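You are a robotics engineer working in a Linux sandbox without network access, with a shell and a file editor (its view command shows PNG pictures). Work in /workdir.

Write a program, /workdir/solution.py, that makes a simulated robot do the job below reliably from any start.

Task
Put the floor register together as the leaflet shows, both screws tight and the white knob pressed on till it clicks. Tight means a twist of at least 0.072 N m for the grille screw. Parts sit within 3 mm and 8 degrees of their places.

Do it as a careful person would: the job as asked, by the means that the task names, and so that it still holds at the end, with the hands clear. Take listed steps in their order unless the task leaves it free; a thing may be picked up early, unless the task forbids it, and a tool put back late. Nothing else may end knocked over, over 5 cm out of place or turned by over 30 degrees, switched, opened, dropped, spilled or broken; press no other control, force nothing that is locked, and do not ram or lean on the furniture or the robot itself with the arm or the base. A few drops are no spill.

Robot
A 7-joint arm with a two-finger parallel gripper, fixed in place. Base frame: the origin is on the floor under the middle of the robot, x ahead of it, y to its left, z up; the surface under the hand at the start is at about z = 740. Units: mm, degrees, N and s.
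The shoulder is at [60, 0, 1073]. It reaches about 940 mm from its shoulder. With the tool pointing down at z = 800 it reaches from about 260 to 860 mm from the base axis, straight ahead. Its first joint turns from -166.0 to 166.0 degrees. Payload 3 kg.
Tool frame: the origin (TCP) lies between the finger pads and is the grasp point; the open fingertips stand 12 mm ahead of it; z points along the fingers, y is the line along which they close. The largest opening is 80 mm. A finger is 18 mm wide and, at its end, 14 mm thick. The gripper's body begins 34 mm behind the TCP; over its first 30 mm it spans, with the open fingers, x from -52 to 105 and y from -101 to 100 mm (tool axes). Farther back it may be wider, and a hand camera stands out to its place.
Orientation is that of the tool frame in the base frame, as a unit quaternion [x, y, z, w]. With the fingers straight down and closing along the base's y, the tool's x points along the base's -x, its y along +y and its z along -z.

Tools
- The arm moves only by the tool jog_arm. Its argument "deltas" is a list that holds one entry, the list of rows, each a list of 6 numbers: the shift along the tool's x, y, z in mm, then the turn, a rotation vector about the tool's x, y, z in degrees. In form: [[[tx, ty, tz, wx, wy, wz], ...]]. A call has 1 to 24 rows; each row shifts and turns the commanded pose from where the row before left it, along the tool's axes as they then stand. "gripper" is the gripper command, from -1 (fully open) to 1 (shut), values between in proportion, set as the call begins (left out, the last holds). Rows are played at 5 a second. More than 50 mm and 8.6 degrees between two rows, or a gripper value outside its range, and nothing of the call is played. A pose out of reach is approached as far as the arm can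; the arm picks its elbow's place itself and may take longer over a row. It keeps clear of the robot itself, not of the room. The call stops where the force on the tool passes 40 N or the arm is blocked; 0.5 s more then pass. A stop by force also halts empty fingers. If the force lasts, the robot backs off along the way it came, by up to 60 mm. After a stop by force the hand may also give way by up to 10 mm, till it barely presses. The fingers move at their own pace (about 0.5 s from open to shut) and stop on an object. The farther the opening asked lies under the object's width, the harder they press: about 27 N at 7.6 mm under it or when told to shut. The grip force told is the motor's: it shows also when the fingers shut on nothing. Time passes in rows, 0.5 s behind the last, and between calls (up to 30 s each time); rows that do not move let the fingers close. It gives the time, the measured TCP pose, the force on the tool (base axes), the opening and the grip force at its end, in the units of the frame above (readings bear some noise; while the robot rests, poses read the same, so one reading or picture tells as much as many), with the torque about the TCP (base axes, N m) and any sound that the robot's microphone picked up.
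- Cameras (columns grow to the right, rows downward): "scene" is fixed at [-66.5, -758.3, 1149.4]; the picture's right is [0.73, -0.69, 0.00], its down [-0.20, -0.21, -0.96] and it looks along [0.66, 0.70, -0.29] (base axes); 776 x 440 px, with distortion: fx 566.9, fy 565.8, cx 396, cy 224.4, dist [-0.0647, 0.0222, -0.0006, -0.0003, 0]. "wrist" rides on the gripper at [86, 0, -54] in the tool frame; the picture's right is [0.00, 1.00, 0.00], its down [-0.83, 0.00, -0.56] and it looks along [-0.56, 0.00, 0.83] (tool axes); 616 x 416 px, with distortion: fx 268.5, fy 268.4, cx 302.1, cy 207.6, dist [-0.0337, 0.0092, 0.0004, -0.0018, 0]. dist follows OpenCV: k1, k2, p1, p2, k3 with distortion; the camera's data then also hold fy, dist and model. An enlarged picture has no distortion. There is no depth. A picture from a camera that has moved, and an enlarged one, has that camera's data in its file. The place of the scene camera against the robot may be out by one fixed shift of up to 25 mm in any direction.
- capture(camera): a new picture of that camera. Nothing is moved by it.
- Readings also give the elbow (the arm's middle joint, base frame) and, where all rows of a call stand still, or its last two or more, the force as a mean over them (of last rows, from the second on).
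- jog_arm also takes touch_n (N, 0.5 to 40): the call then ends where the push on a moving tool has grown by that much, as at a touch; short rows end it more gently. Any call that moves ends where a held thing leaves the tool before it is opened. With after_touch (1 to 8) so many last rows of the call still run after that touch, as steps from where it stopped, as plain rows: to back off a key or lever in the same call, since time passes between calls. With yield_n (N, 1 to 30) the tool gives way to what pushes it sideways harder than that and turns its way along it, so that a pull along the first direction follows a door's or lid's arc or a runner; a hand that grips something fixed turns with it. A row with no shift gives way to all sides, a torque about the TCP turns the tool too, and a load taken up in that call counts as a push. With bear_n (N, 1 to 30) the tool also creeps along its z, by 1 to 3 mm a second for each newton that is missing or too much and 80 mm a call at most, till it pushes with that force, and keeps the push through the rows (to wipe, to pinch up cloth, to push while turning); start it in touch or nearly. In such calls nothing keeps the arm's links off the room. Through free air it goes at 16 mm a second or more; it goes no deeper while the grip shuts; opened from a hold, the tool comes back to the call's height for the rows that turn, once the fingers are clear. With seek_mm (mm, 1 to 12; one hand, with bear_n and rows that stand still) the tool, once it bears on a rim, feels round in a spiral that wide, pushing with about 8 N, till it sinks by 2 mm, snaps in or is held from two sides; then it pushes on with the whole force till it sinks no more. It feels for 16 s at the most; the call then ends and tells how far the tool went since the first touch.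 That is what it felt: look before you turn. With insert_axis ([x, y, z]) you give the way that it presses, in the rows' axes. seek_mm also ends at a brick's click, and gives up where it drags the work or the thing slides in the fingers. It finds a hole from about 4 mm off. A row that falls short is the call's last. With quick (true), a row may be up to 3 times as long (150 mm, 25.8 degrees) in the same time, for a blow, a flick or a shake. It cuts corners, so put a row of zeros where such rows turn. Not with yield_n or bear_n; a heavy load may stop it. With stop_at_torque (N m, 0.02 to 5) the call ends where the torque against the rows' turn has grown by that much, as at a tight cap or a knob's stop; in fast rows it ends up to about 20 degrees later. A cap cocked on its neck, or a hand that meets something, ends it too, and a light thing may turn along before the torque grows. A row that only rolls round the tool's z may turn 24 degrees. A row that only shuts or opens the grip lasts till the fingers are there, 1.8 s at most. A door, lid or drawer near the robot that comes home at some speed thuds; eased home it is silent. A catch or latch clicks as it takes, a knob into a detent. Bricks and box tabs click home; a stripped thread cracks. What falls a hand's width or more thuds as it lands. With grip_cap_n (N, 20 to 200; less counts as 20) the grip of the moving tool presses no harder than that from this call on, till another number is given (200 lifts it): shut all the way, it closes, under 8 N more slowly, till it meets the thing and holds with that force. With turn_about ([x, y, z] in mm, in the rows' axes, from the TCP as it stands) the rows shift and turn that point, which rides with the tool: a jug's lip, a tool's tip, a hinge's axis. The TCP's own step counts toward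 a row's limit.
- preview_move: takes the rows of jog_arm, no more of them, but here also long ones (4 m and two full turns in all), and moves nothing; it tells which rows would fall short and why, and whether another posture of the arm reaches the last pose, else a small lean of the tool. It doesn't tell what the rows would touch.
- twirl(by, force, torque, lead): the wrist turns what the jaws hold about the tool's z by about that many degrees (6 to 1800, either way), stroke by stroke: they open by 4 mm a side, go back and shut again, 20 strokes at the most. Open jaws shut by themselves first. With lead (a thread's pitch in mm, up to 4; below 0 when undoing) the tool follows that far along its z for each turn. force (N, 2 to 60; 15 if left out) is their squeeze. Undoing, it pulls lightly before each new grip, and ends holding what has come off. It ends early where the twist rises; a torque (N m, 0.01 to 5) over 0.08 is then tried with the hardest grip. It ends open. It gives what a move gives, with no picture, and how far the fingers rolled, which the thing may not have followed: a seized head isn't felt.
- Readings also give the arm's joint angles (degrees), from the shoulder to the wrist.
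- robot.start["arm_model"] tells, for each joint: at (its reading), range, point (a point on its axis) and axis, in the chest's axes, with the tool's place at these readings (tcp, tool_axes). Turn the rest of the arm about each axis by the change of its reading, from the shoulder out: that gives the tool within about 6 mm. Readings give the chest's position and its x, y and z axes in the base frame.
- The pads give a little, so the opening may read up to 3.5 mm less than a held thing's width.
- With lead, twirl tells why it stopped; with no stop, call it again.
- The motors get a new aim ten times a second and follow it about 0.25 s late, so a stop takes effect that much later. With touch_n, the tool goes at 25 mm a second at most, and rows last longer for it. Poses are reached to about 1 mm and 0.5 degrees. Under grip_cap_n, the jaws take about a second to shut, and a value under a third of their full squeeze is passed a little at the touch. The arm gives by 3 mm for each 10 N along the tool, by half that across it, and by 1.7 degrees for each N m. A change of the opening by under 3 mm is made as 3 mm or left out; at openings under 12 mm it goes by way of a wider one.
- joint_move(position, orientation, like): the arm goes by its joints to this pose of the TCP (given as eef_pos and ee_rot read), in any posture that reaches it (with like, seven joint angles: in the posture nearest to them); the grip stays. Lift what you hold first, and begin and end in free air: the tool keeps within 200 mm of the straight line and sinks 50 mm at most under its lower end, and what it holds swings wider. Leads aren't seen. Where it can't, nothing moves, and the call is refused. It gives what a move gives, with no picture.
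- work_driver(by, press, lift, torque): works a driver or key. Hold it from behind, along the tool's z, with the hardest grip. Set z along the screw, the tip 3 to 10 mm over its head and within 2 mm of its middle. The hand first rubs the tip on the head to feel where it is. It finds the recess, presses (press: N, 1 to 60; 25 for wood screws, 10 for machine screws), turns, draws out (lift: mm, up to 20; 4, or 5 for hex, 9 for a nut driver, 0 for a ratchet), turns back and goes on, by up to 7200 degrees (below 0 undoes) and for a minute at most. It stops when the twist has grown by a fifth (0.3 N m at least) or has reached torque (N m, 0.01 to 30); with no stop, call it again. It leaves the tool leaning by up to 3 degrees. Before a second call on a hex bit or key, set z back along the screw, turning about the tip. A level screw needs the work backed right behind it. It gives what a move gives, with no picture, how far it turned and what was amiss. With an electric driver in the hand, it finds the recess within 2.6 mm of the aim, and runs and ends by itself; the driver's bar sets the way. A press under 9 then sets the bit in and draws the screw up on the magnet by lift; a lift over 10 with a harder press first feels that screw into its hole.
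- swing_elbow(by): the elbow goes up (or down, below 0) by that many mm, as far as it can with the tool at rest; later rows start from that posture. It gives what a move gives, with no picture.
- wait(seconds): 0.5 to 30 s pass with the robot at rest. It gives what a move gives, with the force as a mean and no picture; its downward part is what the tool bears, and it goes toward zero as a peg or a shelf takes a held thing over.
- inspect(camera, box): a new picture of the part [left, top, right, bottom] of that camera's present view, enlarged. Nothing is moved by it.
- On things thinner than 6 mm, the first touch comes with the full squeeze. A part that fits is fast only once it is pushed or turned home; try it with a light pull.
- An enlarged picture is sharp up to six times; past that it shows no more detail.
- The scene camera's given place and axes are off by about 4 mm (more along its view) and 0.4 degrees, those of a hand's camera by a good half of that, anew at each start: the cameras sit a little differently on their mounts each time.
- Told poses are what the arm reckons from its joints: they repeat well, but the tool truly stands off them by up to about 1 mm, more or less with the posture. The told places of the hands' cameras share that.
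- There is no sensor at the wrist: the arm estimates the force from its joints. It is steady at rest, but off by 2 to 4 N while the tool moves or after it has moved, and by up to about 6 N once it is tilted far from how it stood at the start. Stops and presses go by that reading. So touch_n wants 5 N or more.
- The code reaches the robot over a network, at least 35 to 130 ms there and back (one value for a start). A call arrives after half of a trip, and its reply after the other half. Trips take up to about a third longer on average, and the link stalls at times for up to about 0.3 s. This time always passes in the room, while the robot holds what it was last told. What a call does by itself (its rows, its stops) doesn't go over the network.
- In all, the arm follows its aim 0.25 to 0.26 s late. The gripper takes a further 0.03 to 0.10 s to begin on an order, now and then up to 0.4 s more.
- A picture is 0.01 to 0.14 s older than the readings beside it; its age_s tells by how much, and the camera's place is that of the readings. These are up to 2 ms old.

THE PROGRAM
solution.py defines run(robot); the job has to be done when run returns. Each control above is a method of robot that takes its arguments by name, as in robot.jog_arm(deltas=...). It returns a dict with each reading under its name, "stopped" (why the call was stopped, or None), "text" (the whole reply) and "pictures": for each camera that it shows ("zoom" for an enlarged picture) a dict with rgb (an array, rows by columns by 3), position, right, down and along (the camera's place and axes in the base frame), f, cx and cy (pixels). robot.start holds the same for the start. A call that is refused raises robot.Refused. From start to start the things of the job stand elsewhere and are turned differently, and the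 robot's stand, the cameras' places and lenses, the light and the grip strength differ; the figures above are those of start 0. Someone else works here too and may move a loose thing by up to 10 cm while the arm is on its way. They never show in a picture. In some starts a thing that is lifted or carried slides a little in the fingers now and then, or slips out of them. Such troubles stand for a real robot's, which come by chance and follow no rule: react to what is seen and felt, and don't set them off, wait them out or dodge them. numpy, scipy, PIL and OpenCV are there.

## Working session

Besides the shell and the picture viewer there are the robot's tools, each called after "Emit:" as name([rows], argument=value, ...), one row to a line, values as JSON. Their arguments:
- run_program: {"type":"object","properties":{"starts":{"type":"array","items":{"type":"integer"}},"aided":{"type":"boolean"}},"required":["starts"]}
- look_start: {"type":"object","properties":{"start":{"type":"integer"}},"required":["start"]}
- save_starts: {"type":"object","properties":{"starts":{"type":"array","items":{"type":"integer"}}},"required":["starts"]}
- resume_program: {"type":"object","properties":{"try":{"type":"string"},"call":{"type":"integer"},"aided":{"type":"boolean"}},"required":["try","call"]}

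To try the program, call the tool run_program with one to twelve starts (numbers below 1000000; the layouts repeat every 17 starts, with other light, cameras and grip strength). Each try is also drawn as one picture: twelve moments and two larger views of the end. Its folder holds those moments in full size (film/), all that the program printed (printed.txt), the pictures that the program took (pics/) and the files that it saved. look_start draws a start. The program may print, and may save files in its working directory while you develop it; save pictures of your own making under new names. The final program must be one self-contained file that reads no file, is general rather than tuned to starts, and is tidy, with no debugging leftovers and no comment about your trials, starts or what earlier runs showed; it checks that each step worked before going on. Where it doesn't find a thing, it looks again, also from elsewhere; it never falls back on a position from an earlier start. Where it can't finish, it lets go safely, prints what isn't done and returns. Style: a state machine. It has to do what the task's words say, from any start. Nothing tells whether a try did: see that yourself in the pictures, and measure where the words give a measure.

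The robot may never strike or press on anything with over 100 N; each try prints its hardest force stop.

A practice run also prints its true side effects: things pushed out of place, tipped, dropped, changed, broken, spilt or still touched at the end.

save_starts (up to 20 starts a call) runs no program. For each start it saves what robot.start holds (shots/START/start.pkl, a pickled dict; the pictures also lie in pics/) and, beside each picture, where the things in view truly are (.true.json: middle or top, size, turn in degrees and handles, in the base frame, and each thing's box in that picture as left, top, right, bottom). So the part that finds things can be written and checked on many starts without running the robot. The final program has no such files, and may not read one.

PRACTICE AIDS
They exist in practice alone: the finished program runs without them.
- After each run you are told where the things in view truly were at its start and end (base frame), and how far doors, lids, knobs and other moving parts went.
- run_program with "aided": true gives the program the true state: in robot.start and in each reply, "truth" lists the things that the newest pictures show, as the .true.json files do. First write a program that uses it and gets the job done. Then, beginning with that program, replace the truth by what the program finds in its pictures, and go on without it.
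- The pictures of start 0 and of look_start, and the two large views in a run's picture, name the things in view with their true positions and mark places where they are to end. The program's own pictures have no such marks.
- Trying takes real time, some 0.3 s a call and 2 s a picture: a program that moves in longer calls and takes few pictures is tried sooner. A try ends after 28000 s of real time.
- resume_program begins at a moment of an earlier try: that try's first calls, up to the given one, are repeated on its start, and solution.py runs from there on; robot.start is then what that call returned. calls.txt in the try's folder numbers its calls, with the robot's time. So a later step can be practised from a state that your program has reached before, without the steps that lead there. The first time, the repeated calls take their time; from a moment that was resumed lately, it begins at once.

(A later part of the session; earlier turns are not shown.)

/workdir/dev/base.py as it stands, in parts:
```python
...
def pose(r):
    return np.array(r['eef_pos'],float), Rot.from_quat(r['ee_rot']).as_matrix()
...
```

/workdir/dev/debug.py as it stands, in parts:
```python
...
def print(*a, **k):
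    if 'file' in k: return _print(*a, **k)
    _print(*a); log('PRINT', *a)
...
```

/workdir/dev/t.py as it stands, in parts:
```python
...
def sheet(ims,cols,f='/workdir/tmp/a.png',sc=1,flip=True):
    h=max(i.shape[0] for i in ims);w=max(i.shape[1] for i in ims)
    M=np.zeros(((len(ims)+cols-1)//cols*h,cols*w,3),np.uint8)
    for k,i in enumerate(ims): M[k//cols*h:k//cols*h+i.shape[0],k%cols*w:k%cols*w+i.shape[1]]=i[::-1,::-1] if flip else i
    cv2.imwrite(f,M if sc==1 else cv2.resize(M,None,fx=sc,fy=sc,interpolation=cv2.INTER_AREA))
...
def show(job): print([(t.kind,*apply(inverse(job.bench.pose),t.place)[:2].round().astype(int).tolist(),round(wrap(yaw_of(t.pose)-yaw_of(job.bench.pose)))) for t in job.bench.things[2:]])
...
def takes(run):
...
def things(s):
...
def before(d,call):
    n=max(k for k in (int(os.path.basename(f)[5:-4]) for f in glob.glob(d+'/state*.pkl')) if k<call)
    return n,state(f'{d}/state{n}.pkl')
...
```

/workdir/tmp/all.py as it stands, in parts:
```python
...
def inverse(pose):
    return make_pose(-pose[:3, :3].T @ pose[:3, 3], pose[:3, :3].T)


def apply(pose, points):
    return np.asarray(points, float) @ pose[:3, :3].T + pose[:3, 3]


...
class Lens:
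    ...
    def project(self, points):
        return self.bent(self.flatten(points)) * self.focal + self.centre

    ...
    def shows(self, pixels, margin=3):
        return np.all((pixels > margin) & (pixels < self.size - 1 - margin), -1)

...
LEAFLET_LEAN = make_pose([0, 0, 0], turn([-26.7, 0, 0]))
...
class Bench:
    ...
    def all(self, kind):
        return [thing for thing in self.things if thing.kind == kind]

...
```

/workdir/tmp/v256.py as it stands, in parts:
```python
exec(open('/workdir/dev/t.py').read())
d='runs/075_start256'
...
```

Emit:
run_program(starts=[257,258,259,260,261,262,263,264,265,266,267,268])

```text
start 257: the program ran to its end; ended at 1194 s after 555 calls; force stops 0; side effects: none; picture: runs/076_start257/film.png
truly, at the start (base frame, mm): louver middle [400.0, 372.0, 750.0], turned -86.0 degrees; louver middle [385.0, 452.0, 750.0], turned 114.0 degrees; louver middle [459.0, 553.0, 750.0], turned -114.0 degrees; louver middle [331.0, 647.0, 750.0], turned 40.0 degrees; louver middle [656.0, 413.0, 750.0], turned 1.0 degrees; louver middle [559.0, 447.0, 750.0], turned -11.0 degrees; louver middle [682.0, 534.0, 750.0], turned 97.0 degrees; tie bar middle [571.0, -212.0, 772.0], turned -94.0 degrees; floor grille middle [372.0, 134.0, 745.0], turned -85.0 degrees; grille screw middle [682.0, -287.0, 743.0], turned -21.0 degrees; grille screw middle [647.0, -189.0, 743.0], turned 84.0 degrees; slide knob middle [419.0, -240.0, 749.0], turned -44.0 degrees; register frame middle [545.0, 150.0, 768.0], turned -90.0 degrees; screw block middle [490.0, -140.0, 749.0], turned -90.0 degrees; cross screwdriver middle [356.0, -222.0, 755.0], turned -83.0 degrees; leaflet middle [762.0, 49.0, 873.0], turned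 -87.0 degrees
truly, at the end (base frame, mm): louver middle [545.0, 149.0, 762.0], turned -90.0 degrees; louver middle [545.0, 24.0, 762.0], turned -90.0 degrees; louver middle [544.0, 233.0, 762.0], turned -90.0 degrees; louver middle [545.0, 107.0, 762.0], turned -90.0 degrees; louver middle [545.0, 191.0, 762.0], turned -90.0 degrees; louver middle [544.0, 275.0, 762.0], turned -90.0 degrees; louver middle [545.0, 66.0, 762.0], turned -90.0 degrees; tie bar middle [545.0, 150.0, 786.0], turned -90.0 degrees; floor grille middle [545.0, 149.0, 795.0], turned -90.0 degrees; grille screw middle [545.0, 312.0, 795.0], turned -43.0 degrees; grille screw middle [545.0, -14.0, 795.0], turned 88.0 degrees; slide knob middle [545.0, 150.0, 812.0], turned 61.0 degrees; register frame middle [545.0, 149.0, 768.0], turned -90.0 degrees; leaflet middle [762.0, 49.0, 873.0], turned -87.0 degrees; screw block middle [490.0, -140.0, 749.0], turned -90.0 degrees
calls 555 pics 70 sim 1194s real 1413s cpu 30s

start 258: the program ran to its end; ended at 1336 s after 646 calls; force stops 0; side effects: none; picture: runs/076_start258/film.png
truly, at the start (base frame, mm): louver middle [501.0, -57.0, 750.0], turned -151.0 degrees; louver middle [605.0, -7.0, 750.0], turned -23.0 degrees; louver middle [736.0, 44.0, 750.0], turned 94.0 degrees; louver middle [575.0, 136.0, 750.0], turned 147.0 degrees; louver middle [601.0, -160.0, 750.0], turned 20.0 degrees; louver middle [712.0, -230.0, 750.0], turned -43.0 degrees; louver middle [678.0, -93.0, 750.0], turned 66.0 degrees; tie bar middle [286.0, -717.0, 772.0], turned -126.0 degrees; floor grille middle [271.0, -256.0, 745.0], turned -128.0 degrees; grille screw middle [398.0, -536.0, 743.0], turned 24.0 degrees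; slide knob middle [247.0, -470.0, 749.0], turned -142.0 degrees; register frame middle [421.0, -350.0, 768.0], turned -135.0 degrees; leaflet middle [621.0, -537.0, 873.0], turned -135.0 degrees; screw block middle [177.0, -516.0, 749.0], turned -135.0 degrees
truly, at the end (base frame, mm): louver middle [480.0, -292.0, 762.0], turned -135.0 degrees; louver middle [510.0, -262.0, 762.0], turned -135.0 degrees; louver middle [331.0, -439.0, 762.0], turned -135.0 degrees; louver middle [451.0, -321.0, 762.0], turned -135.0 degrees; louver middle [391.0, -380.0, 762.0], turned -135.0 degrees; louver middle [421.0, -351.0, 762.0], turned -135.0 degrees; louver middle [361.0, -409.0, 762.0], turned -135.0 degrees; tie bar middle [421.0, -351.0, 786.0], turned 45.0 degrees; floor grille middle [421.0, -349.0, 795.0], turned 45.0 degrees; grille screw middle [536.0, -235.0, 795.0], turned 130.0 degrees; grille screw middle [305.0, -465.0, 795.0], turned 49.0 degrees; slide knob middle [421.0, -351.0, 812.0], turned -44.0 degrees; register frame middle [421.0, -350.0, 768.0], turned -135.0 degrees; leaflet middle [621.0, -537.0, 873.0], turned -135.0 degrees; screw block middle [177.0, -516.0, 749.0], turned -135.0 degrees
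take_louver: the fingers missed the louver
take_knob: the knob does not stand handy
calls 646 pics 86 sim 1336s real 1569s cpu 40s

start 259: the program ran to its end; ended at 1415 s after 741 calls; force stops 0; side effects: none; picture: runs/076_start259/film.png
truly, at the start (base frame, mm): louver middle [452.0, 280.0, 750.0], turned -73.0 degrees; louver middle [816.0, 320.0, 750.0], turned -112.0 degrees; louver middle [704.0, 212.0, 750.0], turned 8.0 degrees; louver middle [588.0, 479.0, 750.0], turned 61.0 degrees; louver middle [390.0, 404.0, 750.0], turned -105.0 degrees; louver middle [601.0, 319.0, 750.0], turned -34.0 degrees; louver middle [387.0, 514.0, 750.0], turned -180.0 degrees; tie bar middle [669.0, -301.0, 772.0], turned -96.0 degrees; floor grille middle [416.0, 12.0, 745.0], turned -96.0 degrees; grille screw middle [693.0, 29.0, 743.0], turned -29.0 degrees; grille screw middle [582.0, -162.0, 743.0], turned 92.0 degrees; slide knob middle [598.0, -258.0, 749.0], turned 163.0 degrees; register frame middle [595.0, 50.0, 768.0], turned -90.0 degrees; leaflet middle [849.0, -17.0, 873.0], turned -90.0 degrees; screw block middle [540.0, -240.0, 749.0], turned -90.0 degrees
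truly, at the end (base frame, mm): louver middle [594.0, 134.0, 762.0], turned -90.0 degrees; louver middle [594.0, 8.0, 762.0], turned -90.0 degrees; louver middle [594.0, -34.0, 762.0], turned -90.0 degrees; louver middle [594.0, -76.0, 762.0], turned -90.0 degrees; louver middle [594.0, 92.0, 762.0], turned -90.0 degrees; louver middle [594.0, 176.0, 762.0], turned -90.0 degrees; louver middle [594.0, 50.0, 762.0], turned -90.0 degrees; tie bar middle [594.0, 50.0, 786.0], turned 90.0 degrees; floor grille middle [595.0, 51.0, 795.0], turned -90.0 degrees; grille screw middle [594.0, 213.0, 795.0], turned -97.0 degrees; grille screw middle [595.0, -113.0, 795.0], turned 89.0 degrees; slide knob middle [594.0, 50.0, 812.0], turned -103.0 degrees; register frame middle [594.0, 50.0, 768.0], turned -90.0 degrees; leaflet middle [849.0, -17.0, 873.0], turned -90.0 degrees; screw block middle [540.0, -240.0, 749.0], turned -90.0 degrees; cross screwdriver middle [380.0, -306.0, 755.0], turned -98.0 degrees
seat_bar: the tie bar does not go down onto the pins
seat_bar: the tie bar does not go down onto the pins
calls 741 pics 97 sim 1415s real 1801s cpu 38s

start 260: the program ran to its end; ended at 1331 s after 616 calls; force stops 0; side effects: none; picture: runs/076_start260/film.png
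truly, at the start (base frame, mm): louver middle [454.0, 423.0, 750.0], turned 151.0 degrees; louver middle [585.0, 428.0, 750.0], turned -74.0 degrees; louver middle [431.0, 528.0, 750.0], turned -81.0 degrees; louver middle [453.0, 649.0, 750.0], turned -165.0 degrees; louver middle [792.0, 437.0, 750.0], turned 50.0 degrees; louver middle [566.0, 612.0, 750.0], turned -70.0 degrees; louver middle [613.0, 510.0, 750.0], turned -90.0 degrees; tie bar middle [681.0, -187.0, 772.0], turned -93.0 degrees; floor grille middle [456.0, 146.0, 745.0], turned -90.0 degrees; grille screw middle [614.0, -219.0, 743.0], turned -80.0 degrees; grille screw middle [501.0, 75.0, 755.0], turned 3.0 degrees; slide knob middle [624.0, -327.0, 749.0], turned -42.0 degrees
truly, at the end (base frame, mm): louver middle [645.0, 234.0, 762.0], turned -90.0 degrees; louver middle [645.0, 108.0, 762.0], turned -90.0 degrees; louver middle [645.0, 277.0, 762.0], turned -90.0 degrees; louver middle [645.0, 150.0, 762.0], turned -90.0 degrees; louver middle [645.0, 24.0, 762.0], turned -90.0 degrees; louver middle [645.0, 66.0, 762.0], turned -90.0 degrees; louver middle [645.0, 193.0, 762.0], turned -90.0 degrees; tie bar middle [645.0, 150.0, 786.0], turned -90.0 degrees; floor grille middle [645.0, 149.0, 795.0], turned -90.0 degrees; grille screw middle [645.0, 313.0, 795.0], turned -72.0 degrees; grille screw middle [645.0, -13.0, 795.0], turned 20.0 degrees; slide knob middle [645.0, 150.0, 812.0], turned 60.0 degrees; register frame middle [645.0, 150.0, 768.0], turned -90.0 degrees; leaflet middle [881.0, 106.0, 873.0], turned -85.0 degrees; screw block middle [590.0, -140.0, 749.0], turned -90.0 degrees; slotted block middle [681.0, -187.0, 749.0], turned -93.0 degrees
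take_louver: no louver lies handy
calls 616 pics 81 sim 1331s real 1721s cpu 40s

start 261: the program ran to its end; ended at 1606 s after 796 calls; force stops 2, the hardest at 40 N; side effects: none; picture: runs/076_start261/film.png
truly, at the start (base frame, mm): louver middle [448.0, 351.0, 750.0], turned -100.0 degrees; louver middle [357.0, 564.0, 750.0], turned -111.0 degrees; louver middle [329.0, 402.0, 750.0], turned -40.0 degrees; louver middle [487.0, 564.0, 750.0], turned -134.0 degrees; louver middle [573.0, 296.0, 750.0], turned 36.0 degrees; louver middle [695.0, 282.0, 750.0], turned 7.0 degrees; louver middle [689.0, 482.0, 750.0], turned 70.0 degrees; tie bar middle [572.0, -301.0, 772.0], turned -92.0 degrees; floor grille middle [379.0, 60.0, 745.0], turned -84.0 degrees; grille screw middle [412.0, -202.0, 743.0], turned -157.0 degrees; grille screw middle [691.0, -310.0, 743.0], turned -70.0 degrees; slide knob middle [631.0, -438.0, 749.0], turned 149.0 degrees
truly, at the end (base frame, mm): louver middle [544.0, 134.0, 762.0], turned -90.0 degrees; louver middle [544.0, 9.0, 762.0], turned -90.0 degrees; louver middle [544.0, 92.0, 762.0], turned -90.0 degrees; louver middle [544.0, 176.0, 762.0], turned -90.0 degrees; louver middle [545.0, -75.0, 762.0], turned -90.0 degrees; louver middle [545.0, 50.0, 762.0], turned -90.0 degrees; louver middle [545.0, -33.0, 762.0], turned -90.0 degrees; tie bar middle [545.0, 51.0, 786.0], turned -90.0 degrees; floor grille middle [545.0, 50.0, 795.0], turned 90.0 degrees; grille screw middle [544.0, -113.0, 795.0], turned 124.0 degrees; grille screw middle [545.0, 213.0, 795.0], turned -90.0 degrees; slide knob middle [545.0, 51.0, 812.0], turned -101.0 degrees; register frame middle [545.0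, 50.0, 768.0], turned -90.0 degrees; leaflet middle [813.0, -22.0, 873.0], turned -90.0 degrees; screw block middle [493.0, -241.0, 749.0], turned -90.0 degrees; slotted block middle [571.0, -301.0, 749.0], turned -92.0 degrees
take_louver: the arm stopped: stopped in row 4: the held thing left the tool; the commanded pose is now the measured one
take_driver: the driver does not lie handy
calls 796 pics 109 sim 1606s real 1902s cpu 49s

start 262: the program ran to its end; ended at 1554 s after 778 calls; force stops 0; side effects: none; picture: runs/076_start262/film.png
truly, at the start (base frame, mm): louver middle [291.0, 545.0, 750.0], turned 159.0 degrees; louver middle [161.0, 532.0, 750.0], turned -41.0 degrees; louver middle [128.0, 431.0, 750.0], turned 47.0 degrees; louver middle [92.0, 662.0, 750.0], turned 69.0 degrees; louver middle [429.0, 620.0, 750.0], turned -129.0 degrees; louver middle [340.0, 780.0, 750.0], turned 145.0 degrees; louver middle [183.0, 777.0, 750.0], turned 2.0 degrees; tie bar middle [758.0, 226.0, 772.0], turned -44.0 degrees; floor grille middle [401.0, 282.0, 745.0], turned -49.0 degrees; grille screw middle [744.0, 69.0, 743.0], turned -136.0 degrees; slide knob middle [818.0, 266.0, 749.0], turned -124.0 degrees
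truly, at the end (base frame, mm): louver middle [432.0, 481.0, 762.0], turned -45.0 degrees; louver middle [402.0, 511.0, 762.0], turned -45.0 degrees; louver middle [580.0, 332.0, 762.0], turned -45.0 degrees; louver middle [550.0, 362.0, 762.0], turned -45.0 degrees; louver middle [461.0, 451.0, 762.0], turned -45.0 degrees; louver middle [521.0, 392.0, 762.0], turned -45.0 degrees; louver middle [491.0, 422.0, 762.0], turned -45.0 degrees; tie bar middle [491.0, 421.0, 786.0], turned 135.0 degrees; floor grille middle [490.0, 422.0, 795.0], turned -45.0 degrees; grille screw middle [376.0, 536.0, 795.0], turned 166.0 degrees; grille screw middle [606.0, 306.0, 795.0], turned 178.0 degrees; slide knob middle [491.0, 421.0, 812.0], turned -72.0 degrees; register frame middle [491.0, 421.0, 768.0], turned -45.0 degrees; leaflet middle [680.0, 603.0, 873.0], turned -42.0 degrees; screw block middle [658.0, 177.0, 749.0], turned -46.0 degrees; slotted block middle [758.0, 226.0, 749.0], turned -44.0 degrees
take_driver: the driver does not lie handy
tighten_screw: the arm stopped: stopped in row 6: the held thing left the tool; the commanded pose is now the measured one
take_knob: the knob does not stand handy
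calls 778 pics 105 sim 1554s real 1762s cpu 45s

start 263: the program ran to its end; ended at 1658 s after 765 calls; force stops 0; side effects: none; picture: runs/076_start263/film.png
truly, at the start (base frame, mm): louver middle [548.0, 292.0, 750.0], turned 54.0 degrees; louver middle [385.0, 370.0, 750.0], turned -33.0 degrees; louver middle [378.0, 496.0, 750.0], turned 133.0 degrees; louver middle [485.0, 469.0, 750.0], turned -9.0 degrees; louver middle [711.0, 315.0, 750.0], turned 154.0 degrees; louver middle [678.0, 449.0, 750.0], turned 168.0 degrees; louver middle [652.0, 140.0, 750.0], turned 7.0 degrees; tie bar middle [582.0, -366.0, 772.0], turned -106.0 degrees; floor grille middle [374.0, 5.0, 745.0], turned -92.0 degrees; grille screw middle [668.0, -65.0, 743.0], turned -93.0 degrees; grille screw middle [395.0, -217.0, 743.0], turned -64.0 degrees; slide knob middle [649.0, -174.0, 749.0], turned 54.0 degrees
truly, at the end (base frame, mm): louver middle [544.0, -127.0, 762.0], turned -90.0 degrees; louver middle [545.0, 83.0, 762.0], turned -90.0 degrees; louver middle [544.0, -85.0, 762.0], turned -90.0 degrees; louver middle [545.0, 41.0, 762.0], turned -90.0 degrees; louver middle [546.0, 125.0, 762.0], turned -90.0 degrees; louver middle [545.0, -1.0, 762.0], turned -90.0 degrees; louver middle [545.0, -43.0, 762.0], turned -90.0 degrees; tie bar middle [545.0, -1.0, 786.0], turned -90.0 degrees; floor grille middle [545.0, -1.0, 795.0], turned -90.0 degrees; grille screw middle [544.0, -164.0, 795.0], turned 125.0 degrees; grille screw middle [546.0, 162.0, 795.0], turned -112.0 degrees; slide knob middle [545.0, -1.0, 812.0], turned -114.0 degrees; register frame middle [545.0, -1.0, 768.0], turned -90.0 degrees; leaflet middle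 [809.0, -5.0, 873.0], turned -90.0 degrees; screw block middle [490.0, -290.0, 749.0], turned -90.0 degrees; cross screwdriver middle [318.0, -319.0, 755.0], turned -103.0 degrees
take_knob: the knob does not stand handy
calls 765 pics 93 sim 1658s real 1940s cpu 40s

start 264: the program ran to its end; ended at 1547 s after 771 calls; force stops 0; side effects: none; picture: runs/076_start264/film.png
truly, at the start (base frame, mm): louver middle [420.0, 240.0, 750.0], turned -101.0 degrees; louver middle [410.0, 363.0, 750.0], turned -96.0 degrees; louver middle [314.0, 390.0, 750.0], turned 173.0 degrees; louver middle [411.0, 488.0, 750.0], turned 93.0 degrees; louver middle [562.0, 223.0, 750.0], turned -83.0 degrees; louver middle [540.0, 345.0, 750.0], turned -90.0 degrees; louver middle [592.0, 438.0, 750.0], turned 161.0 degrees; tie bar middle [676.0, -345.0, 772.0], turned -76.0 degrees; floor grille middle [380.0, 2.0, 745.0], turned -91.0 degrees; grille screw middle [398.0, -88.0, 751.0], turned -51.0 degrees; grille screw middle [340.0, -207.0, 743.0], turned -175.0 degrees; slide knob middle [564.0, -452.0, 749.0], turned -12.0 degrees
truly, at the end (base frame, mm): louver middle [544.0, 83.0, 762.0], turned -90.0 degrees; louver middle [545.0, 41.0, 762.0], turned -90.0 degrees; louver middle [545.0, -43.0, 762.0], turned -90.0 degrees; louver middle [545.0, -85.0, 762.0], turned -90.0 degrees; louver middle [545.0, -1.0, 762.0], turned -90.0 degrees; louver middle [545.0, 125.0, 762.0], turned -90.0 degrees; louver middle [545.0, -127.0, 762.0], turned -90.0 degrees; tie bar middle [545.0, -1.0, 786.0], turned 90.0 degrees; floor grille middle [544.0, -1.0, 795.0], turned 90.0 degrees; grille screw middle [545.0, -164.0, 795.0], turned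 -95.0 degrees; grille screw middle [545.0, 162.0, 795.0], turned -95.0 degrees; slide knob middle [545.0, -1.0, 812.0], turned 100.0 degrees; register frame middle [545.0, -1.0, 768.0], turned -90.0 degrees; leaflet middle [810.0, 84.0, 873.0], turned -91.0 degrees; screw block middle [490.0, -290.0, 749.0], turned -90.0 degrees; cross screwdriver middle [357.0, -346.0, 755.0], turned -90.0 degrees
take_louver: the arm stopped: stopped in row 5: the held thing left the tool; the commanded pose is now the measured one
seat_louver: the arm stopped: stopped in row 11: the held thing left the tool; the commanded pose is now the measured one
seat_louver: the arm stopped: stopped in row 6: the held thing left the tool; the commanded pose is now the measured one
insert_screw: the screw does not go into its hole
calls 771 pics 102 sim 1547s real 1920s cpu 52s

start 265: the program ran to its end; ended at 4548 s after 2924 calls; force stops 0; side effects: none; picture: runs/076_start265/film.png
truly, at the start (base frame, mm): louver middle [402.0, 327.0, 750.0], turned -83.0 degrees; louver middle [481.0, 446.0, 750.0], turned -88.0 degrees; louver middle [524.0, 583.0, 750.0], turned -133.0 degrees; louver middle [352.0, 441.0, 750.0], turned 143.0 degrees; louver middle [511.0, 342.0, 750.0], turned 25.0 degrees; louver middle [363.0, 583.0, 750.0], turned 64.0 degrees; louver middle [643.0, 354.0, 750.0], turned -156.0 degrees; tie bar middle [566.0, -289.0, 772.0], turned -81.0 degrees; floor grille middle [397.0, 87.0, 745.0], turned -90.0 degrees; grille screw middle [642.0, -244.0, 743.0], turned -99.0 degrees; grille screw middle [658.0, -354.0, 743.0], turned -17.0 degrees; slide knob middle [754.0, -252.0, 749.0], turned -102.0 degrees
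truly, at the end (base frame, mm): louver middle [545.0, 99.0, 762.0], turned -90.0 degrees; louver middle [545.0, 225.0, 762.0], turned -90.0 degrees; louver middle [545.0, 183.0, 762.0], turned -90.0 degrees; louver middle [545.0, 141.0, 762.0], turned -90.0 degrees; tie bar middle [545.0, 99.0, 786.0], turned 90.0 degrees; floor grille middle [544.0, 99.0, 795.0], turned -90.0 degrees; grille screw middle [545.0, 263.0, 795.0], turned -71.0 degrees; slide knob middle [756.0, -205.0, 750.0], turned -179.0 degrees
take_louver: the fingers missed the louver
take_knob: the knob does not stand handy
lay_stray: the arm stopped: stopped in row 5: the held thing left the tool; the commanded pose is now the measured one
push_stray: the knob lies where the fingers cannot reach it
find_stray: the knob is nowhere in sight
take_knob: the knob does not stand handy
find_stray: the knob is nowhere in sight
take_knob: the knob does not stand handy
find_stray: the knob is nowhere in sight
take_knob: the knob does not stand handy
take_stray: the fingers missed the knob
find_stray: the knob is nowhere in sight
take_knob: the knob does not stand handy
find_stray: the knob is nowhere in sight
take_knob: the knob does not stand handy
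find_stray: the knob is nowhere in sight
take_knob: the knob does not stand handy
find_stray: the knob is nowhere in sight
take_knob: the knob does not stand handy
find_stray: the knob is nowhere in sight
take_knob: the knob does not stand handy
find_stray: the knob is nowhere in sight
take_knob: the knob does not stand handy
push_stray: the knob lies where the fingers cannot reach it
find_stray: the knob is nowhere in sight
take_knob: the knob does not stand handy
Not done: the knob, the knob to find or put in its place
calls 2924 pics 628 sim 4548s real 4203s cpu 574s

start 266: the program ran to its end; ended at 2021 s after 964 calls; force stops 2, the hardest at 40 N; side effects: none; picture: runs/076_start266/film.png
truly, at the start (base frame, mm): louver middle [516.0, -21.0, 750.0], turned -127.0 degrees; louver middle [555.0, 143.0, 750.0], turned -47.0 degrees; louver middle [607.0, 96.0, 750.0], turned -50.0 degrees; louver middle [701.0, 137.0, 750.0], turned -138.0 degrees; louver middle [778.0, 77.0, 750.0], turned 126.0 degrees; louver middle [671.0, -53.0, 750.0], turned -5.0 degrees; louver middle [756.0, -147.0, 750.0], turned 175.0 degrees; tie bar middle [219.0, -581.0, 772.0], turned -125.0 degrees; floor grille middle [351.0, -184.0, 745.0], turned -142.0 degrees; grille screw middle [285.0, -173.0, 754.0], turned -79.0 degrees; grille screw middle [279.0, -217.0, 749.0], turned -176.0 degrees; slide knob middle [324.0, -449.0, 749.0], turned -38.0 degrees; register frame middle [491.0, -279.0, 768.0], turned -135.0 degrees; leaflet middle [598.0, -459.0, 873.0], turned -128.0 degrees; screw block middle [247.0, -445.0, 749.0], turned -135.0 degrees; cross screwdriver middle [131.0, -436.0, 755.0], turned -142.0 degrees
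truly, at the end (base frame, mm): louver middle [579.0, -190.0, 762.0], turned -135.0 degrees; louver middle [491.0, -279.0, 762.0], turned -135.0 degrees; louver middle [431.0, -339.0, 762.0], turned -135.0 degrees; louver middle [550.0, -220.0, 762.0], turned -135.0 degrees; louver middle [461.0, -309.0, 762.0], turned -135.0 degrees; louver middle [402.0, -369.0, 762.0], turned -135.0 degrees; louver middle [520.0, -249.0, 762.0], turned -135.0 degrees; tie bar middle [490.0, -279.0, 786.0], turned 45.0 degrees; floor grille middle [492.0, -278.0, 795.0], turned -135.0 degrees; grille screw middle [376.0, -394.0, 795.0], turned 176.0 degrees; grille screw middle [606.0, -164.0, 795.0], turned -93.0 degrees; slide knob middle [490.0, -279.0, 812.0], turned -44.0 degrees; register frame middle [491.0, -279.0, 768.0], turned -135.0 degrees; leaflet middle [598.0, -459.0, 873.0], turned -128.0 degrees; screw block middle [247.0, -445.0, 749.0], turned -135.0 degrees; cross screwdriver middle [122.0, -438.0, 752.0], turned -151.0 degrees
seat_louver: the arm stopped: stopped in row 5: the held thing left the tool; the commanded pose is now the measured one
insert_screw: the arm stopped: stopped in row 12: the held thing left the tool; the commanded pose is now the measured one
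take_screw: the screw is not where it was
take_screw: the screw is not where it was
take_screw: the screw is not where it was
take_screw: the arm did not reach its pose
align_driver: the arm stopped: stopped in row 6: the held thing left the tool; the commanded pose is now the measured one
calls 964 pics 127 sim 2021s real 2289s cpu 52s

start 267: the program ran to its end; ended at 1334 s after 637 calls; force stops 1, the hardest at 40 N; side effects: none; picture: runs/076_start267/film.png
truly, at the start (base frame, mm): louver middle [487.0, 535.0, 750.0], turned 157.0 degrees; louver middle [353.0, 334.0, 750.0], turned -15.0 degrees; louver middle [671.0, 276.0, 750.0], turned -7.0 degrees; louver middle [374.0, 496.0, 750.0], turned -18.0 degrees; louver middle [497.0, 276.0, 750.0], turned -103.0 degrees; louver middle [524.0, 352.0, 750.0], turned -91.0 degrees; louver middle [620.0, 476.0, 750.0], turned -53.0 degrees; tie bar middle [575.0, -278.0, 772.0], turned -92.0 degrees; floor grille middle [393.0, 31.0, 745.0], turned -93.0 degrees; grille screw middle [668.0, -34.0, 743.0], turned -123.0 degrees; grille screw middle [463.0, -326.0, 743.0], turned 93.0 degrees; slide knob middle [636.0, -106.0, 749.0], turned -104.0 degrees; register frame middle [545.0, 50.0, 768.0], turned -90.0 degrees; screw block middle [490.0, -240.0, 749.0], turned -90.0 degrees; cross screwdriver middle [320.0, -289.0, 755.0], turned -97.0 degrees; slotted block middle [575.0, -278.0, 749.0], turned -92.0 degrees
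truly, at the end (base frame, mm): louver middle [545.0, 8.0, 762.0], turned -90.0 degrees; louver middle [545.0, 50.0, 762.0], turned -90.0 degrees; louver middle [545.0, -76.0, 762.0], turned -90.0 degrees; louver middle [545.0, 92.0, 762.0], turned -90.0 degrees; louver middle [545.0, -35.0, 762.0], turned -90.0 degrees; louver middle [545.0, 133.0, 762.0], turned -90.0 degrees; louver middle [544.0, 175.0, 762.0], turned -90.0 degrees; tie bar middle [545.0, 50.0, 786.0], turned -90.0 degrees; floor grille middle [545.0, 49.0, 795.0], turned -90.0 degrees; grille screw middle [545.0, 213.0, 795.0], turned -58.0 degrees; grille screw middle [544.0, -113.0, 795.0], turned 92.0 degrees; slide knob middle [545.0, 50.0, 812.0], turned 88.0 degrees; register frame middle [545.0, 50.0, 768.0], turned -90.0 degrees; leaflet middle [819.0, 74.0, 873.0], turned -92.0 degrees; screw block middle [490.0, -240.0, 749.0], turned -90.0 degrees; slotted block middle [574.0, -278.0, 749.0], turned -92.0 degrees
take_louver: the louver is not where it was
take_knob: the knob does not stand handy
calls 637 pics 86 sim 1334s real 1635s cpu 39s

start 268: the program ran to its end; ended at 1201 s after 561 calls; force stops 0; side effects: none; picture: runs/076_start268/film.png
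truly, at the start (base frame, mm): louver middle [384.0, 322.0, 750.0], turned 109.0 degrees; louver middle [498.0, 448.0, 750.0], turned -92.0 degrees; louver middle [345.0, 485.0, 750.0], turned -110.0 degrees; louver middle [500.0, 588.0, 750.0], turned -136.0 degrees; louver middle [496.0, 345.0, 750.0], turned 154.0 degrees; louver middle [660.0, 358.0, 750.0], turned 2.0 degrees; louver middle [590.0, 357.0, 750.0], turned -12.0 degrees; tie bar middle [601.0, -258.0, 772.0], turned -85.0 degrees; floor grille middle [380.0, 61.0, 745.0], turned -97.0 degrees; grille screw middle [390.0, -328.0, 743.0], turned -106.0 degrees; slide knob middle [774.0, -211.0, 749.0], turned -164.0 degrees; register frame middle [545.0, 100.0, 768.0], turned -90.0 degrees; screw block middle [490.0, -190.0, 749.0], turned -90.0 degrees; cross screwdriver middle [341.0, -251.0, 755.0], turned -91.0 degrees
truly, at the end (base frame, mm): louver middle [544.0, -26.0, 762.0], turned -90.0 degrees; louver middle [545.0, 226.0, 762.0], turned -90.0 degrees; louver middle [545.0, 184.0, 762.0], turned -90.0 degrees; louver middle [545.0, 141.0, 762.0], turned -90.0 degrees; louver middle [545.0, 99.0, 762.0], turned -90.0 degrees; louver middle [544.0, 16.0, 762.0], turned -90.0 degrees; louver middle [544.0, 57.0, 762.0], turned -90.0 degrees; tie bar middle [545.0, 100.0, 786.0], turned 90.0 degrees; floor grille middle [545.0, 99.0, 795.0], turned -90.0 degrees; grille screw middle [545.0, 263.0, 795.0], turned -60.0 degrees; grille screw middle [544.0, -63.0, 795.0], turned 178.0 degrees; slide knob middle [545.0, 100.0, 812.0], turned -73.0 degrees; register frame middle [545.0, 100.0, 768.0], turned -90.0 degrees; leaflet middle [810.0, 169.0, 873.0], turned -85.0 degrees; screw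 block middle [490.0, -190.0, 749.0], turned -90.0 degrees; cross screwdriver middle [344.0, -256.0, 755.0], turned -92.0 degrees
calls 561 pics 73 sim 1201s real 1388s cpu 35s
```

```bash
cd /workdir; grep -n "STEP\|SEARCH\|TROUBLE\|locate_knob.*array" runs/076_start265/log.txt | awk '/take_knob/{f=1} f' | cut -c1-200 | head -60
```

```text
372:[656 1438s] STEP take_knob
373:[656 1438s] TROUBLE take_knob the knob does not stand handy
375:[658 1442s] STEP find_stray
376:[678 1480s]    locate_knob [350.66 201.45   9.5 ] -> (array([350.24, 209.85,  -1.6 ]), array([0., 0., 1.]))
377:[678 1480s] SEARCH knob [351.3  207.17   0.  ] -> (array([350.24, 209.85,  -1.6 ]), 'x', array([0., 1., 0.]), 'z', array([0., 0., 1.])) []
378:[678 1480s] STEP take_stray
383:[689 1499s] STEP lay_stray
385:[691 1502s] TROUBLE lay_stray the arm stopped: stopped in row 5: the held thing left the tool; the commanded pose is now the measured one
387:[693 1506s] STEP find_stray
389:[709 1525s]    locate_knob [306.8  202.88   9.5 ] -> (array([294.89, 210.83,  10.61]), array([ 1., -0.,  0.]))
390:[709 1525s] SEARCH knob [349.73 209.49 135.3 ] -> (array([294.89, 210.83,  10.61]), 'x', array([ 0., -0., -1.]), 'z', array([ 1., -0.,  0.])) []
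391:[709 1525s] STEP take_stray
392:[709 1525s] STEP push_stray
393:[709 1525s] TROUBLE push_stray the knob lies where the fingers cannot reach it
395:[711 1559s] STEP find_stray
420:[905 1814s] SEARCH knob [294.89 210.83  10.61] -> None []
421:[905 1814s] TROUBLE find_stray the knob is nowhere in sight
423:[907 1818s] STEP take_knob
427:[927 1839s] TROUBLE take_knob the knob does not stand handy
429:[928 1844s] STEP find_stray
450:[1097 2070s] SEARCH knob [-128.63  280.86    0.  ] -> None []
451:[1097 2070s] TROUBLE find_stray the knob is nowhere in sight
453:[1099 2076s] STEP take_knob
459:[1131 2114s] TROUBLE take_knob the knob does not stand handy
461:[1132 2119s] STEP find_stray
482:[1301 2345s] SEARCH knob [-128.3  279.1    0. ] -> None []
483:[1301 2345s] TROUBLE find_stray the knob is nowhere in sight
485:[1303 2350s] STEP take_knob
491:[1336 2389s] TROUBLE take_knob the knob does not stand handy
493:[1337 2394s] STEP find_stray
507:[1448 2529s]    locate_knob [ -0.49 -29.03  70.5 ] -> (array([ -2.41, -39.81,  72.05]), array([0., 1., 0.]))
508:[1448 2529s] SEARCH knob [-127.93  279.57    0.  ] -> (array([ -2.41, -39.81,  72.05]), 'x', array([ 0.,  0., -1.]), 'z', array([0., 1., 0.])) []
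509:[1448 2529s] STEP take_stray
515:[1458 2553s] TROUBLE take_stray the fingers missed the knob
517:[1460 2557s] STEP find_stray
538:[1632 2787s] SEARCH knob [ -2.41 -39.81  72.05] -> None []
539:[1632 2787s] TROUBLE find_stray the knob is nowhere in sight
541:[1634 2793s] STEP take_knob
547:[1667 2834s] TROUBLE take_knob the knob does not stand handy
549:[1668 2839s] STEP find_stray
570:[1841 3069s] SEARCH knob [-128.24  279.97    0.  ] -> None []
571:[1841 3069s] TROUBLE find_stray the knob is nowhere in sight
573:[1843 3075s] STEP take_knob
579:[1877 3118s] TROUBLE take_knob the knob does not stand handy
581:[1878 3123s] STEP find_stray
600:[2039 3337s] SEARCH knob [-128.49  280.48    0.  ] -> None []
601:[2039 3337s] TROUBLE find_stray the knob is nowhere in sight
603:[2041 3343s] STEP take_knob
609:[2073 3382s] TROUBLE take_knob the knob does not stand handy
611:[2074 3386s] STEP find_stray
632:[2242 3606s] SEARCH knob [-128.17  280.57    0.  ] -> None []
633:[2242 3606s] TROUBLE find_stray the knob is nowhere in sight
635:[2244 3611s] STEP take_knob
641:[2277 3651s] TROUBLE take_knob the knob does not stand handy
643:[2278 3657s] STEP find_stray
662:[2439 3875s] SEARCH knob [-128.64  279.83    0.  ] -> None []
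663:[2439 3875s] TROUBLE find_stray the knob is nowhere in sight
665:[2441 3881s] STEP take_knob
671:[2473 3920s] TROUBLE take_knob the knob does not stand handy
673:[2474 3926s] STEP find_stray
```

```bash
cd /workdir && sed -n '372,428p' runs/076_start265/log.txt | cut -c1-210; cat > tmp/v265.py <<'EOF'
exec(open('/workdir/dev/t.py').read())
d='runs/076_start265'; T=takes(d); n,job=before(d,710); show(job)
P=[p for p in T if 693<p.call<760]
ims=[]
for p in P[:16]:
    im=cv2.resize(p.rgb[::-1,::-1,::-1].copy(),(400,270)); cv2.putText(im,str(p.call),(5,20),0,.7,(0,0,255),2); ims.append(im)
sheet(ims,4,flip=False)
EOF
python3 tmp/v265.py
```

```text
[656 1438s] STEP take_knob
[656 1438s] TROUBLE take_knob the knob does not stand handy
[656 1438s] PRINT take_knob: the knob does not stand handy
[658 1442s] STEP find_stray
[678 1480s]    locate_knob [350.66 201.45   9.5 ] -> (array([350.24, 209.85,  -1.6 ]), array([0., 0., 1.]))
[678 1480s] SEARCH knob [351.3  207.17   0.  ] -> (array([350.24, 209.85,  -1.6 ]), 'x', array([0., 1., 0.]), 'z', array([0., 0., 1.])) []
[678 1480s] STEP take_stray
[682 1488s]    feel [ -0.  -0. -34.] False h 31.8 aim [-1.85  0.28  3.28] F [0.9, 2.2, 0.1]
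[686 1492s]    settle 4 miss [ 0.02  0.44  0.04 -0.42 -0.11 -0.11] aim [0.02 0.44 0.04] j [ -34.   63.   17.   67.   -3.   57. -113.]
[687 1495s]    feel [  0.   0. -14.] False h 14.2 aim [-0.1  -0.26 -0.86] F [0.7, 2.4, 0.9]
[688 1496s]    grip 0 -> 19.0 44.8
[689 1499s] STEP lay_stray
[691 1502s]     jog_arm {} -> stopped in row 5: the held thing left the tool; the commanded pose is now the measured one  [ 754.3 -249.9  889.8] F [0.9 1.6 1. ] w 0.0 
[691 1502s] TROUBLE lay_stray the arm stopped: stopped in row 5: the held thing left the tool; the commanded pose is now the measured one
[691 1502s] PRINT lay_stray: the arm stopped: stopped in row 5: the held thing left the tool; the commanded pose is now the measured one
[693 1506s] STEP find_stray
[709 1525s]   fit#112 KNOB_BODY locate_knob[0.49, 0.4, 0.32, 0.32, 0.31] d [0. 0. 0. 0. 0. 0.] score 0.49 n 509 at [ 755.5  -194.92  750.61] -90.0
[709 1525s]    locate_knob [306.8  202.88   9.5 ] -> (array([294.89, 210.83,  10.61]), array([ 1., -0.,  0.]))
[709 1525s] SEARCH knob [349.73 209.49 135.3 ] -> (array([294.89, 210.83,  10.61]), 'x', array([ 0., -0., -1.]), 'z', array([ 1., -0.,  0.])) []
[709 1525s] STEP take_stray
[709 1525s] STEP push_stray
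[709 1525s] TROUBLE push_stray the knob lies where the fingers cannot reach it
[709 1525s] PRINT push_stray: the knob lies where the fingers cannot reach it
[711 1559s] STEP find_stray
[727 1575s]   fit#113 KNOB_BODY locate_knob[0.26, 0.24, 0.24, 0.23, 0.23] d [0. 0. 0. 0. 0. 0.] score 0.26 n 510 at [724.55 -87.14 731.63] 90.0
[727 1575s]    locate_knob [174.55 162.67   9.5 ] -> None
[743 1592s]   fit#114 KNOB_BODY locate_knob[0.28, 0.25, 0.25, 0.23, 0.23] d [0. 0. 0. 0. 0. 0.] score 0.28 n 505 at [684.56 -86.86 775.25] 90.0
[743 1592s]    locate_knob [180.58 151.62   9.5 ] -> None
[763 1615s]   fit#115 KNOB_BODY locate_knob[0.36, 0.36, 0.35, 0.35, 0.35] d [0. 0. 0. 0. 0. 0.] score 0.36 n 532 at [704.79  45.56 746.69] 160.0
[763 1615s]    locate_knob [ 51.14 148.74   9.5 ] -> None
[775 1629s]   fit#116 KNOB_BODY locate_knob[0.27, 0.25, 0.25, 0.24, 0.24] d [0. 0. 0. 0. 0. 0.] score 0.27 n 544 at [671.62 115.04 767.37] 90.0
[775 1629s]    locate_knob [-20.54 137.48   9.5 ] -> None
[791 1650s]   fit#117 KNOB_BODY locate_knob[0.54, 0.48, 0.45, 0.45, 0.43] d [0. 0. 0. 0. 0. 0.] score 0.54 n 580 at [559.68 103.24 814.52] 180.0
[791 1650s]    locate_knob [-1.41  9.07 70.5 ] -> None
[803 1667s]   fit#118 KNOB_BODY locate_knob[0.51, 0.5, 0.48, 0.45, 0.45] d [0. 0. 0. 0. 0. 0.] score 0.51 n 561 at [538.79  63.97 818.59] 0.0
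[803 1667s]    locate_knob [33.82  5.13 70.5 ] -> None
[815 1684s]   fit#119 KNOB_BODY locate_knob[0.49, 0.44, 0.43, 0.42, 0.39] d [0. 0. 0. 0. 0. 0.] score 0.49 n 629 at [548.7   47.5  810.44] -90.0
[815 1684s]    locate_knob [61.23  5.1  70.5 ] -> None
[827 1702s]   fit#120 KNOB_BODY locate_knob[0.48, 0.47, 0.45, 0.44, 0.42] d [0. 0. 0. 0. 0. 0.] score 0.48 n 609 at [550.9    2.65 799.64] 90.0
[827 1702s]    locate_knob [88.63  4.3  70.5 ] -> None
[839 1720s]   fit#121 KNOB_BODY locate_knob[0.42, 0.42, 0.42, 0.4, 0.38] d [0. 0. 0. 0. 0. 0.] score 0.42 n 515 at [522.72 183.47 810.26] -90.0
[839 1720s]    locate_knob [-71.12 -22.2   70.5 ] -> None
[851 1737s]   fit#122 KNOB_BODY locate_knob[0.48, 0.48, 0.43, 0.43, 0.41] d [0. 0. 0. 0. 0. 0.] score 0.48 n 534 at [537.32 130.87 819.36] 0.0
[851 1737s]    locate_knob [-29.6    4.39  70.5 ] -> None
[871 1763s]   fit#123 KNOB_BODY locate_knob[0.21, 0.19, 0.18, 0.18, 0.17] d [0. 0. 0. 0. 0. 0.] score 0.21 n 560 at [ 416.42 -244.82  797.06] 50.0
[871 1763s]    locate_knob [ 340.48 -120.28   43.31] -> None
[893 1798s]   fit#124 KNOB_BODY locate_knob[0.21, 0.2, 0.19, 0.19, 0.18] d [0. 0. 0. 0. 0. 0.] score 0.21 n 516 at [711.32 219.42 752.54] 0.0
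[893 1798s]    locate_knob [-125.54  172.37    9.5 ] -> None
[905 1814s] SEARCH knob [294.89 210.83  10.61] -> None []
[905 1814s] TROUBLE find_stray the knob is nowhere in sight
[905 1814s] PRINT find_stray: the knob is nowhere in sight
[907 1818s] STEP take_knob
[927 1839s]   fit#125 LEAFLET find_leaflet[0.75, 0.75, 0.75] d [4.23 1.86 0.   0.   0.   0.84] score 0.75 n 522 at [656.36  15.65 740.  ] -89.1
[927 1839s]   fit#126 KNOB find d [ 2.37 -0.14  0.    0.    0.    0.04] score 0.80 n 5 at [825.19 228.65 740.  ] -89.9
[927 1839s] SURVEY [('block', 290, -54, -1), ('fitted louver', 126, 0, 0), ('fitted louver', -126, 0, 0), ('fitted louver', -84, 0, 0), ('fitted louver', -42, 0, 0), ('fitted louver', 0, 0, 0), ('fitted louver'
[927 1839s] TROUBLE take_knob the knob does not stand handy
[927 1839s] PRINT take_knob: the knob does not stand handy
[('leaflet', 85, 111, 1), ('block', 290, -54, -1), ('fitted louver', 126, 0, 0), ('fitted louver', -126, 0, 0), ('fitted louver', -84, 0, 0), ('fitted louver', -42, 0, 0), ('fitted louver', 0, 0, 0), ('fitted louver', 42, 0, 0), ('fitted louver', 84, 0, 0), ('stand', 388, 21, 9), ('tie bar', 0, 0, 0), ('grille', 0, 1, 0), ('head', 163, 1, 90), ('head', -163, 1, 90), ('driver', 323, -121, -35)]
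```

View /workdir/tmp/a.png

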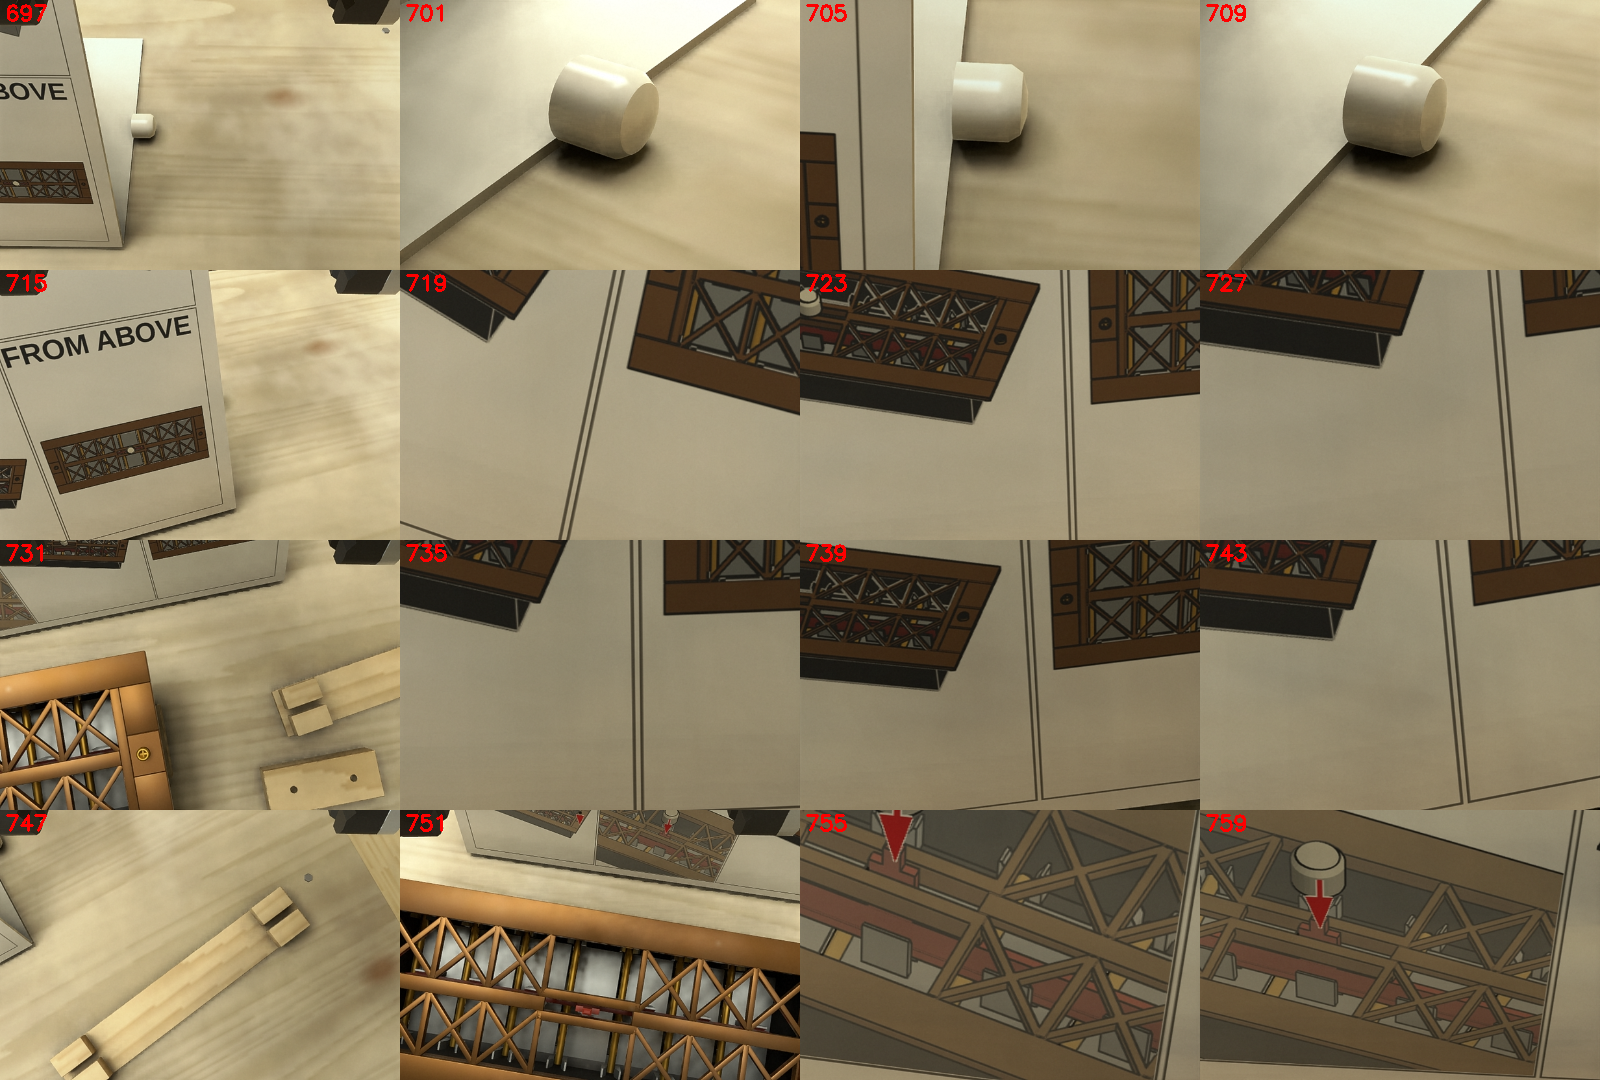

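```bash
cd /workdir && cat > tmp/k265.py <<'EOF'
exec(open('/workdir/dev/t.py').read())
print([t for t in things(265) if t['name']=='leaflet'][:1])
d='runs/076_start265'; T=takes(d); n,job=before(d,710); L=job.bench.all('leaflet')[0]
print(n,job.stray.kind,apply(inverse(L.pose),job.stray.place),apply(inverse(L.pose),apply(job.stray.pose,[0,0,9])))
P=[p for p in T if p.call in (697,705,715)]
ims=[]
for p in P:
    im=cv2.resize(p.rgb[:,:,::-1].copy(),None,fx=1,fy=1)
    for x in (200,210,220):
        for pts,col in ((apply(L.pose@LEAFLET_LEAN,[[x,0,z] for z in range(0,300,4)]),(0,0,255)),(apply(L.pose,[[x,y,3] for y in range(0,200,4)]),(0,160,0))):
            px=p.project(pts)
            for q in px[p.shows(px)]: cv2.circle(im,tuple(int(v) for v in q.round()),1,col,-1)
    for y in (50,100,150,200):
        px=p.project(apply(L.pose,[[x,y,3] for x in range(200,240,2)]))
        for q in px[p.shows(px)]: cv2.circle(im,tuple(int(v) for v in q.round()),1,(255,0,0),-1)
    ims.append(im)
sheet(ims,3)
EOF
python3 tmp/k265.py
```

```text
[{'name': 'leaflet', 'centre': [753.0, 15.0, 873.0], 'size': [420.0, 193.0, 265.0], 'yaw': -89.0, 'tilt': 0, 'foot_top_z': [740.0, 1005.0]}]
709 knob [211.29  96.67  10.61] [220.29  96.53  10.61]
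```

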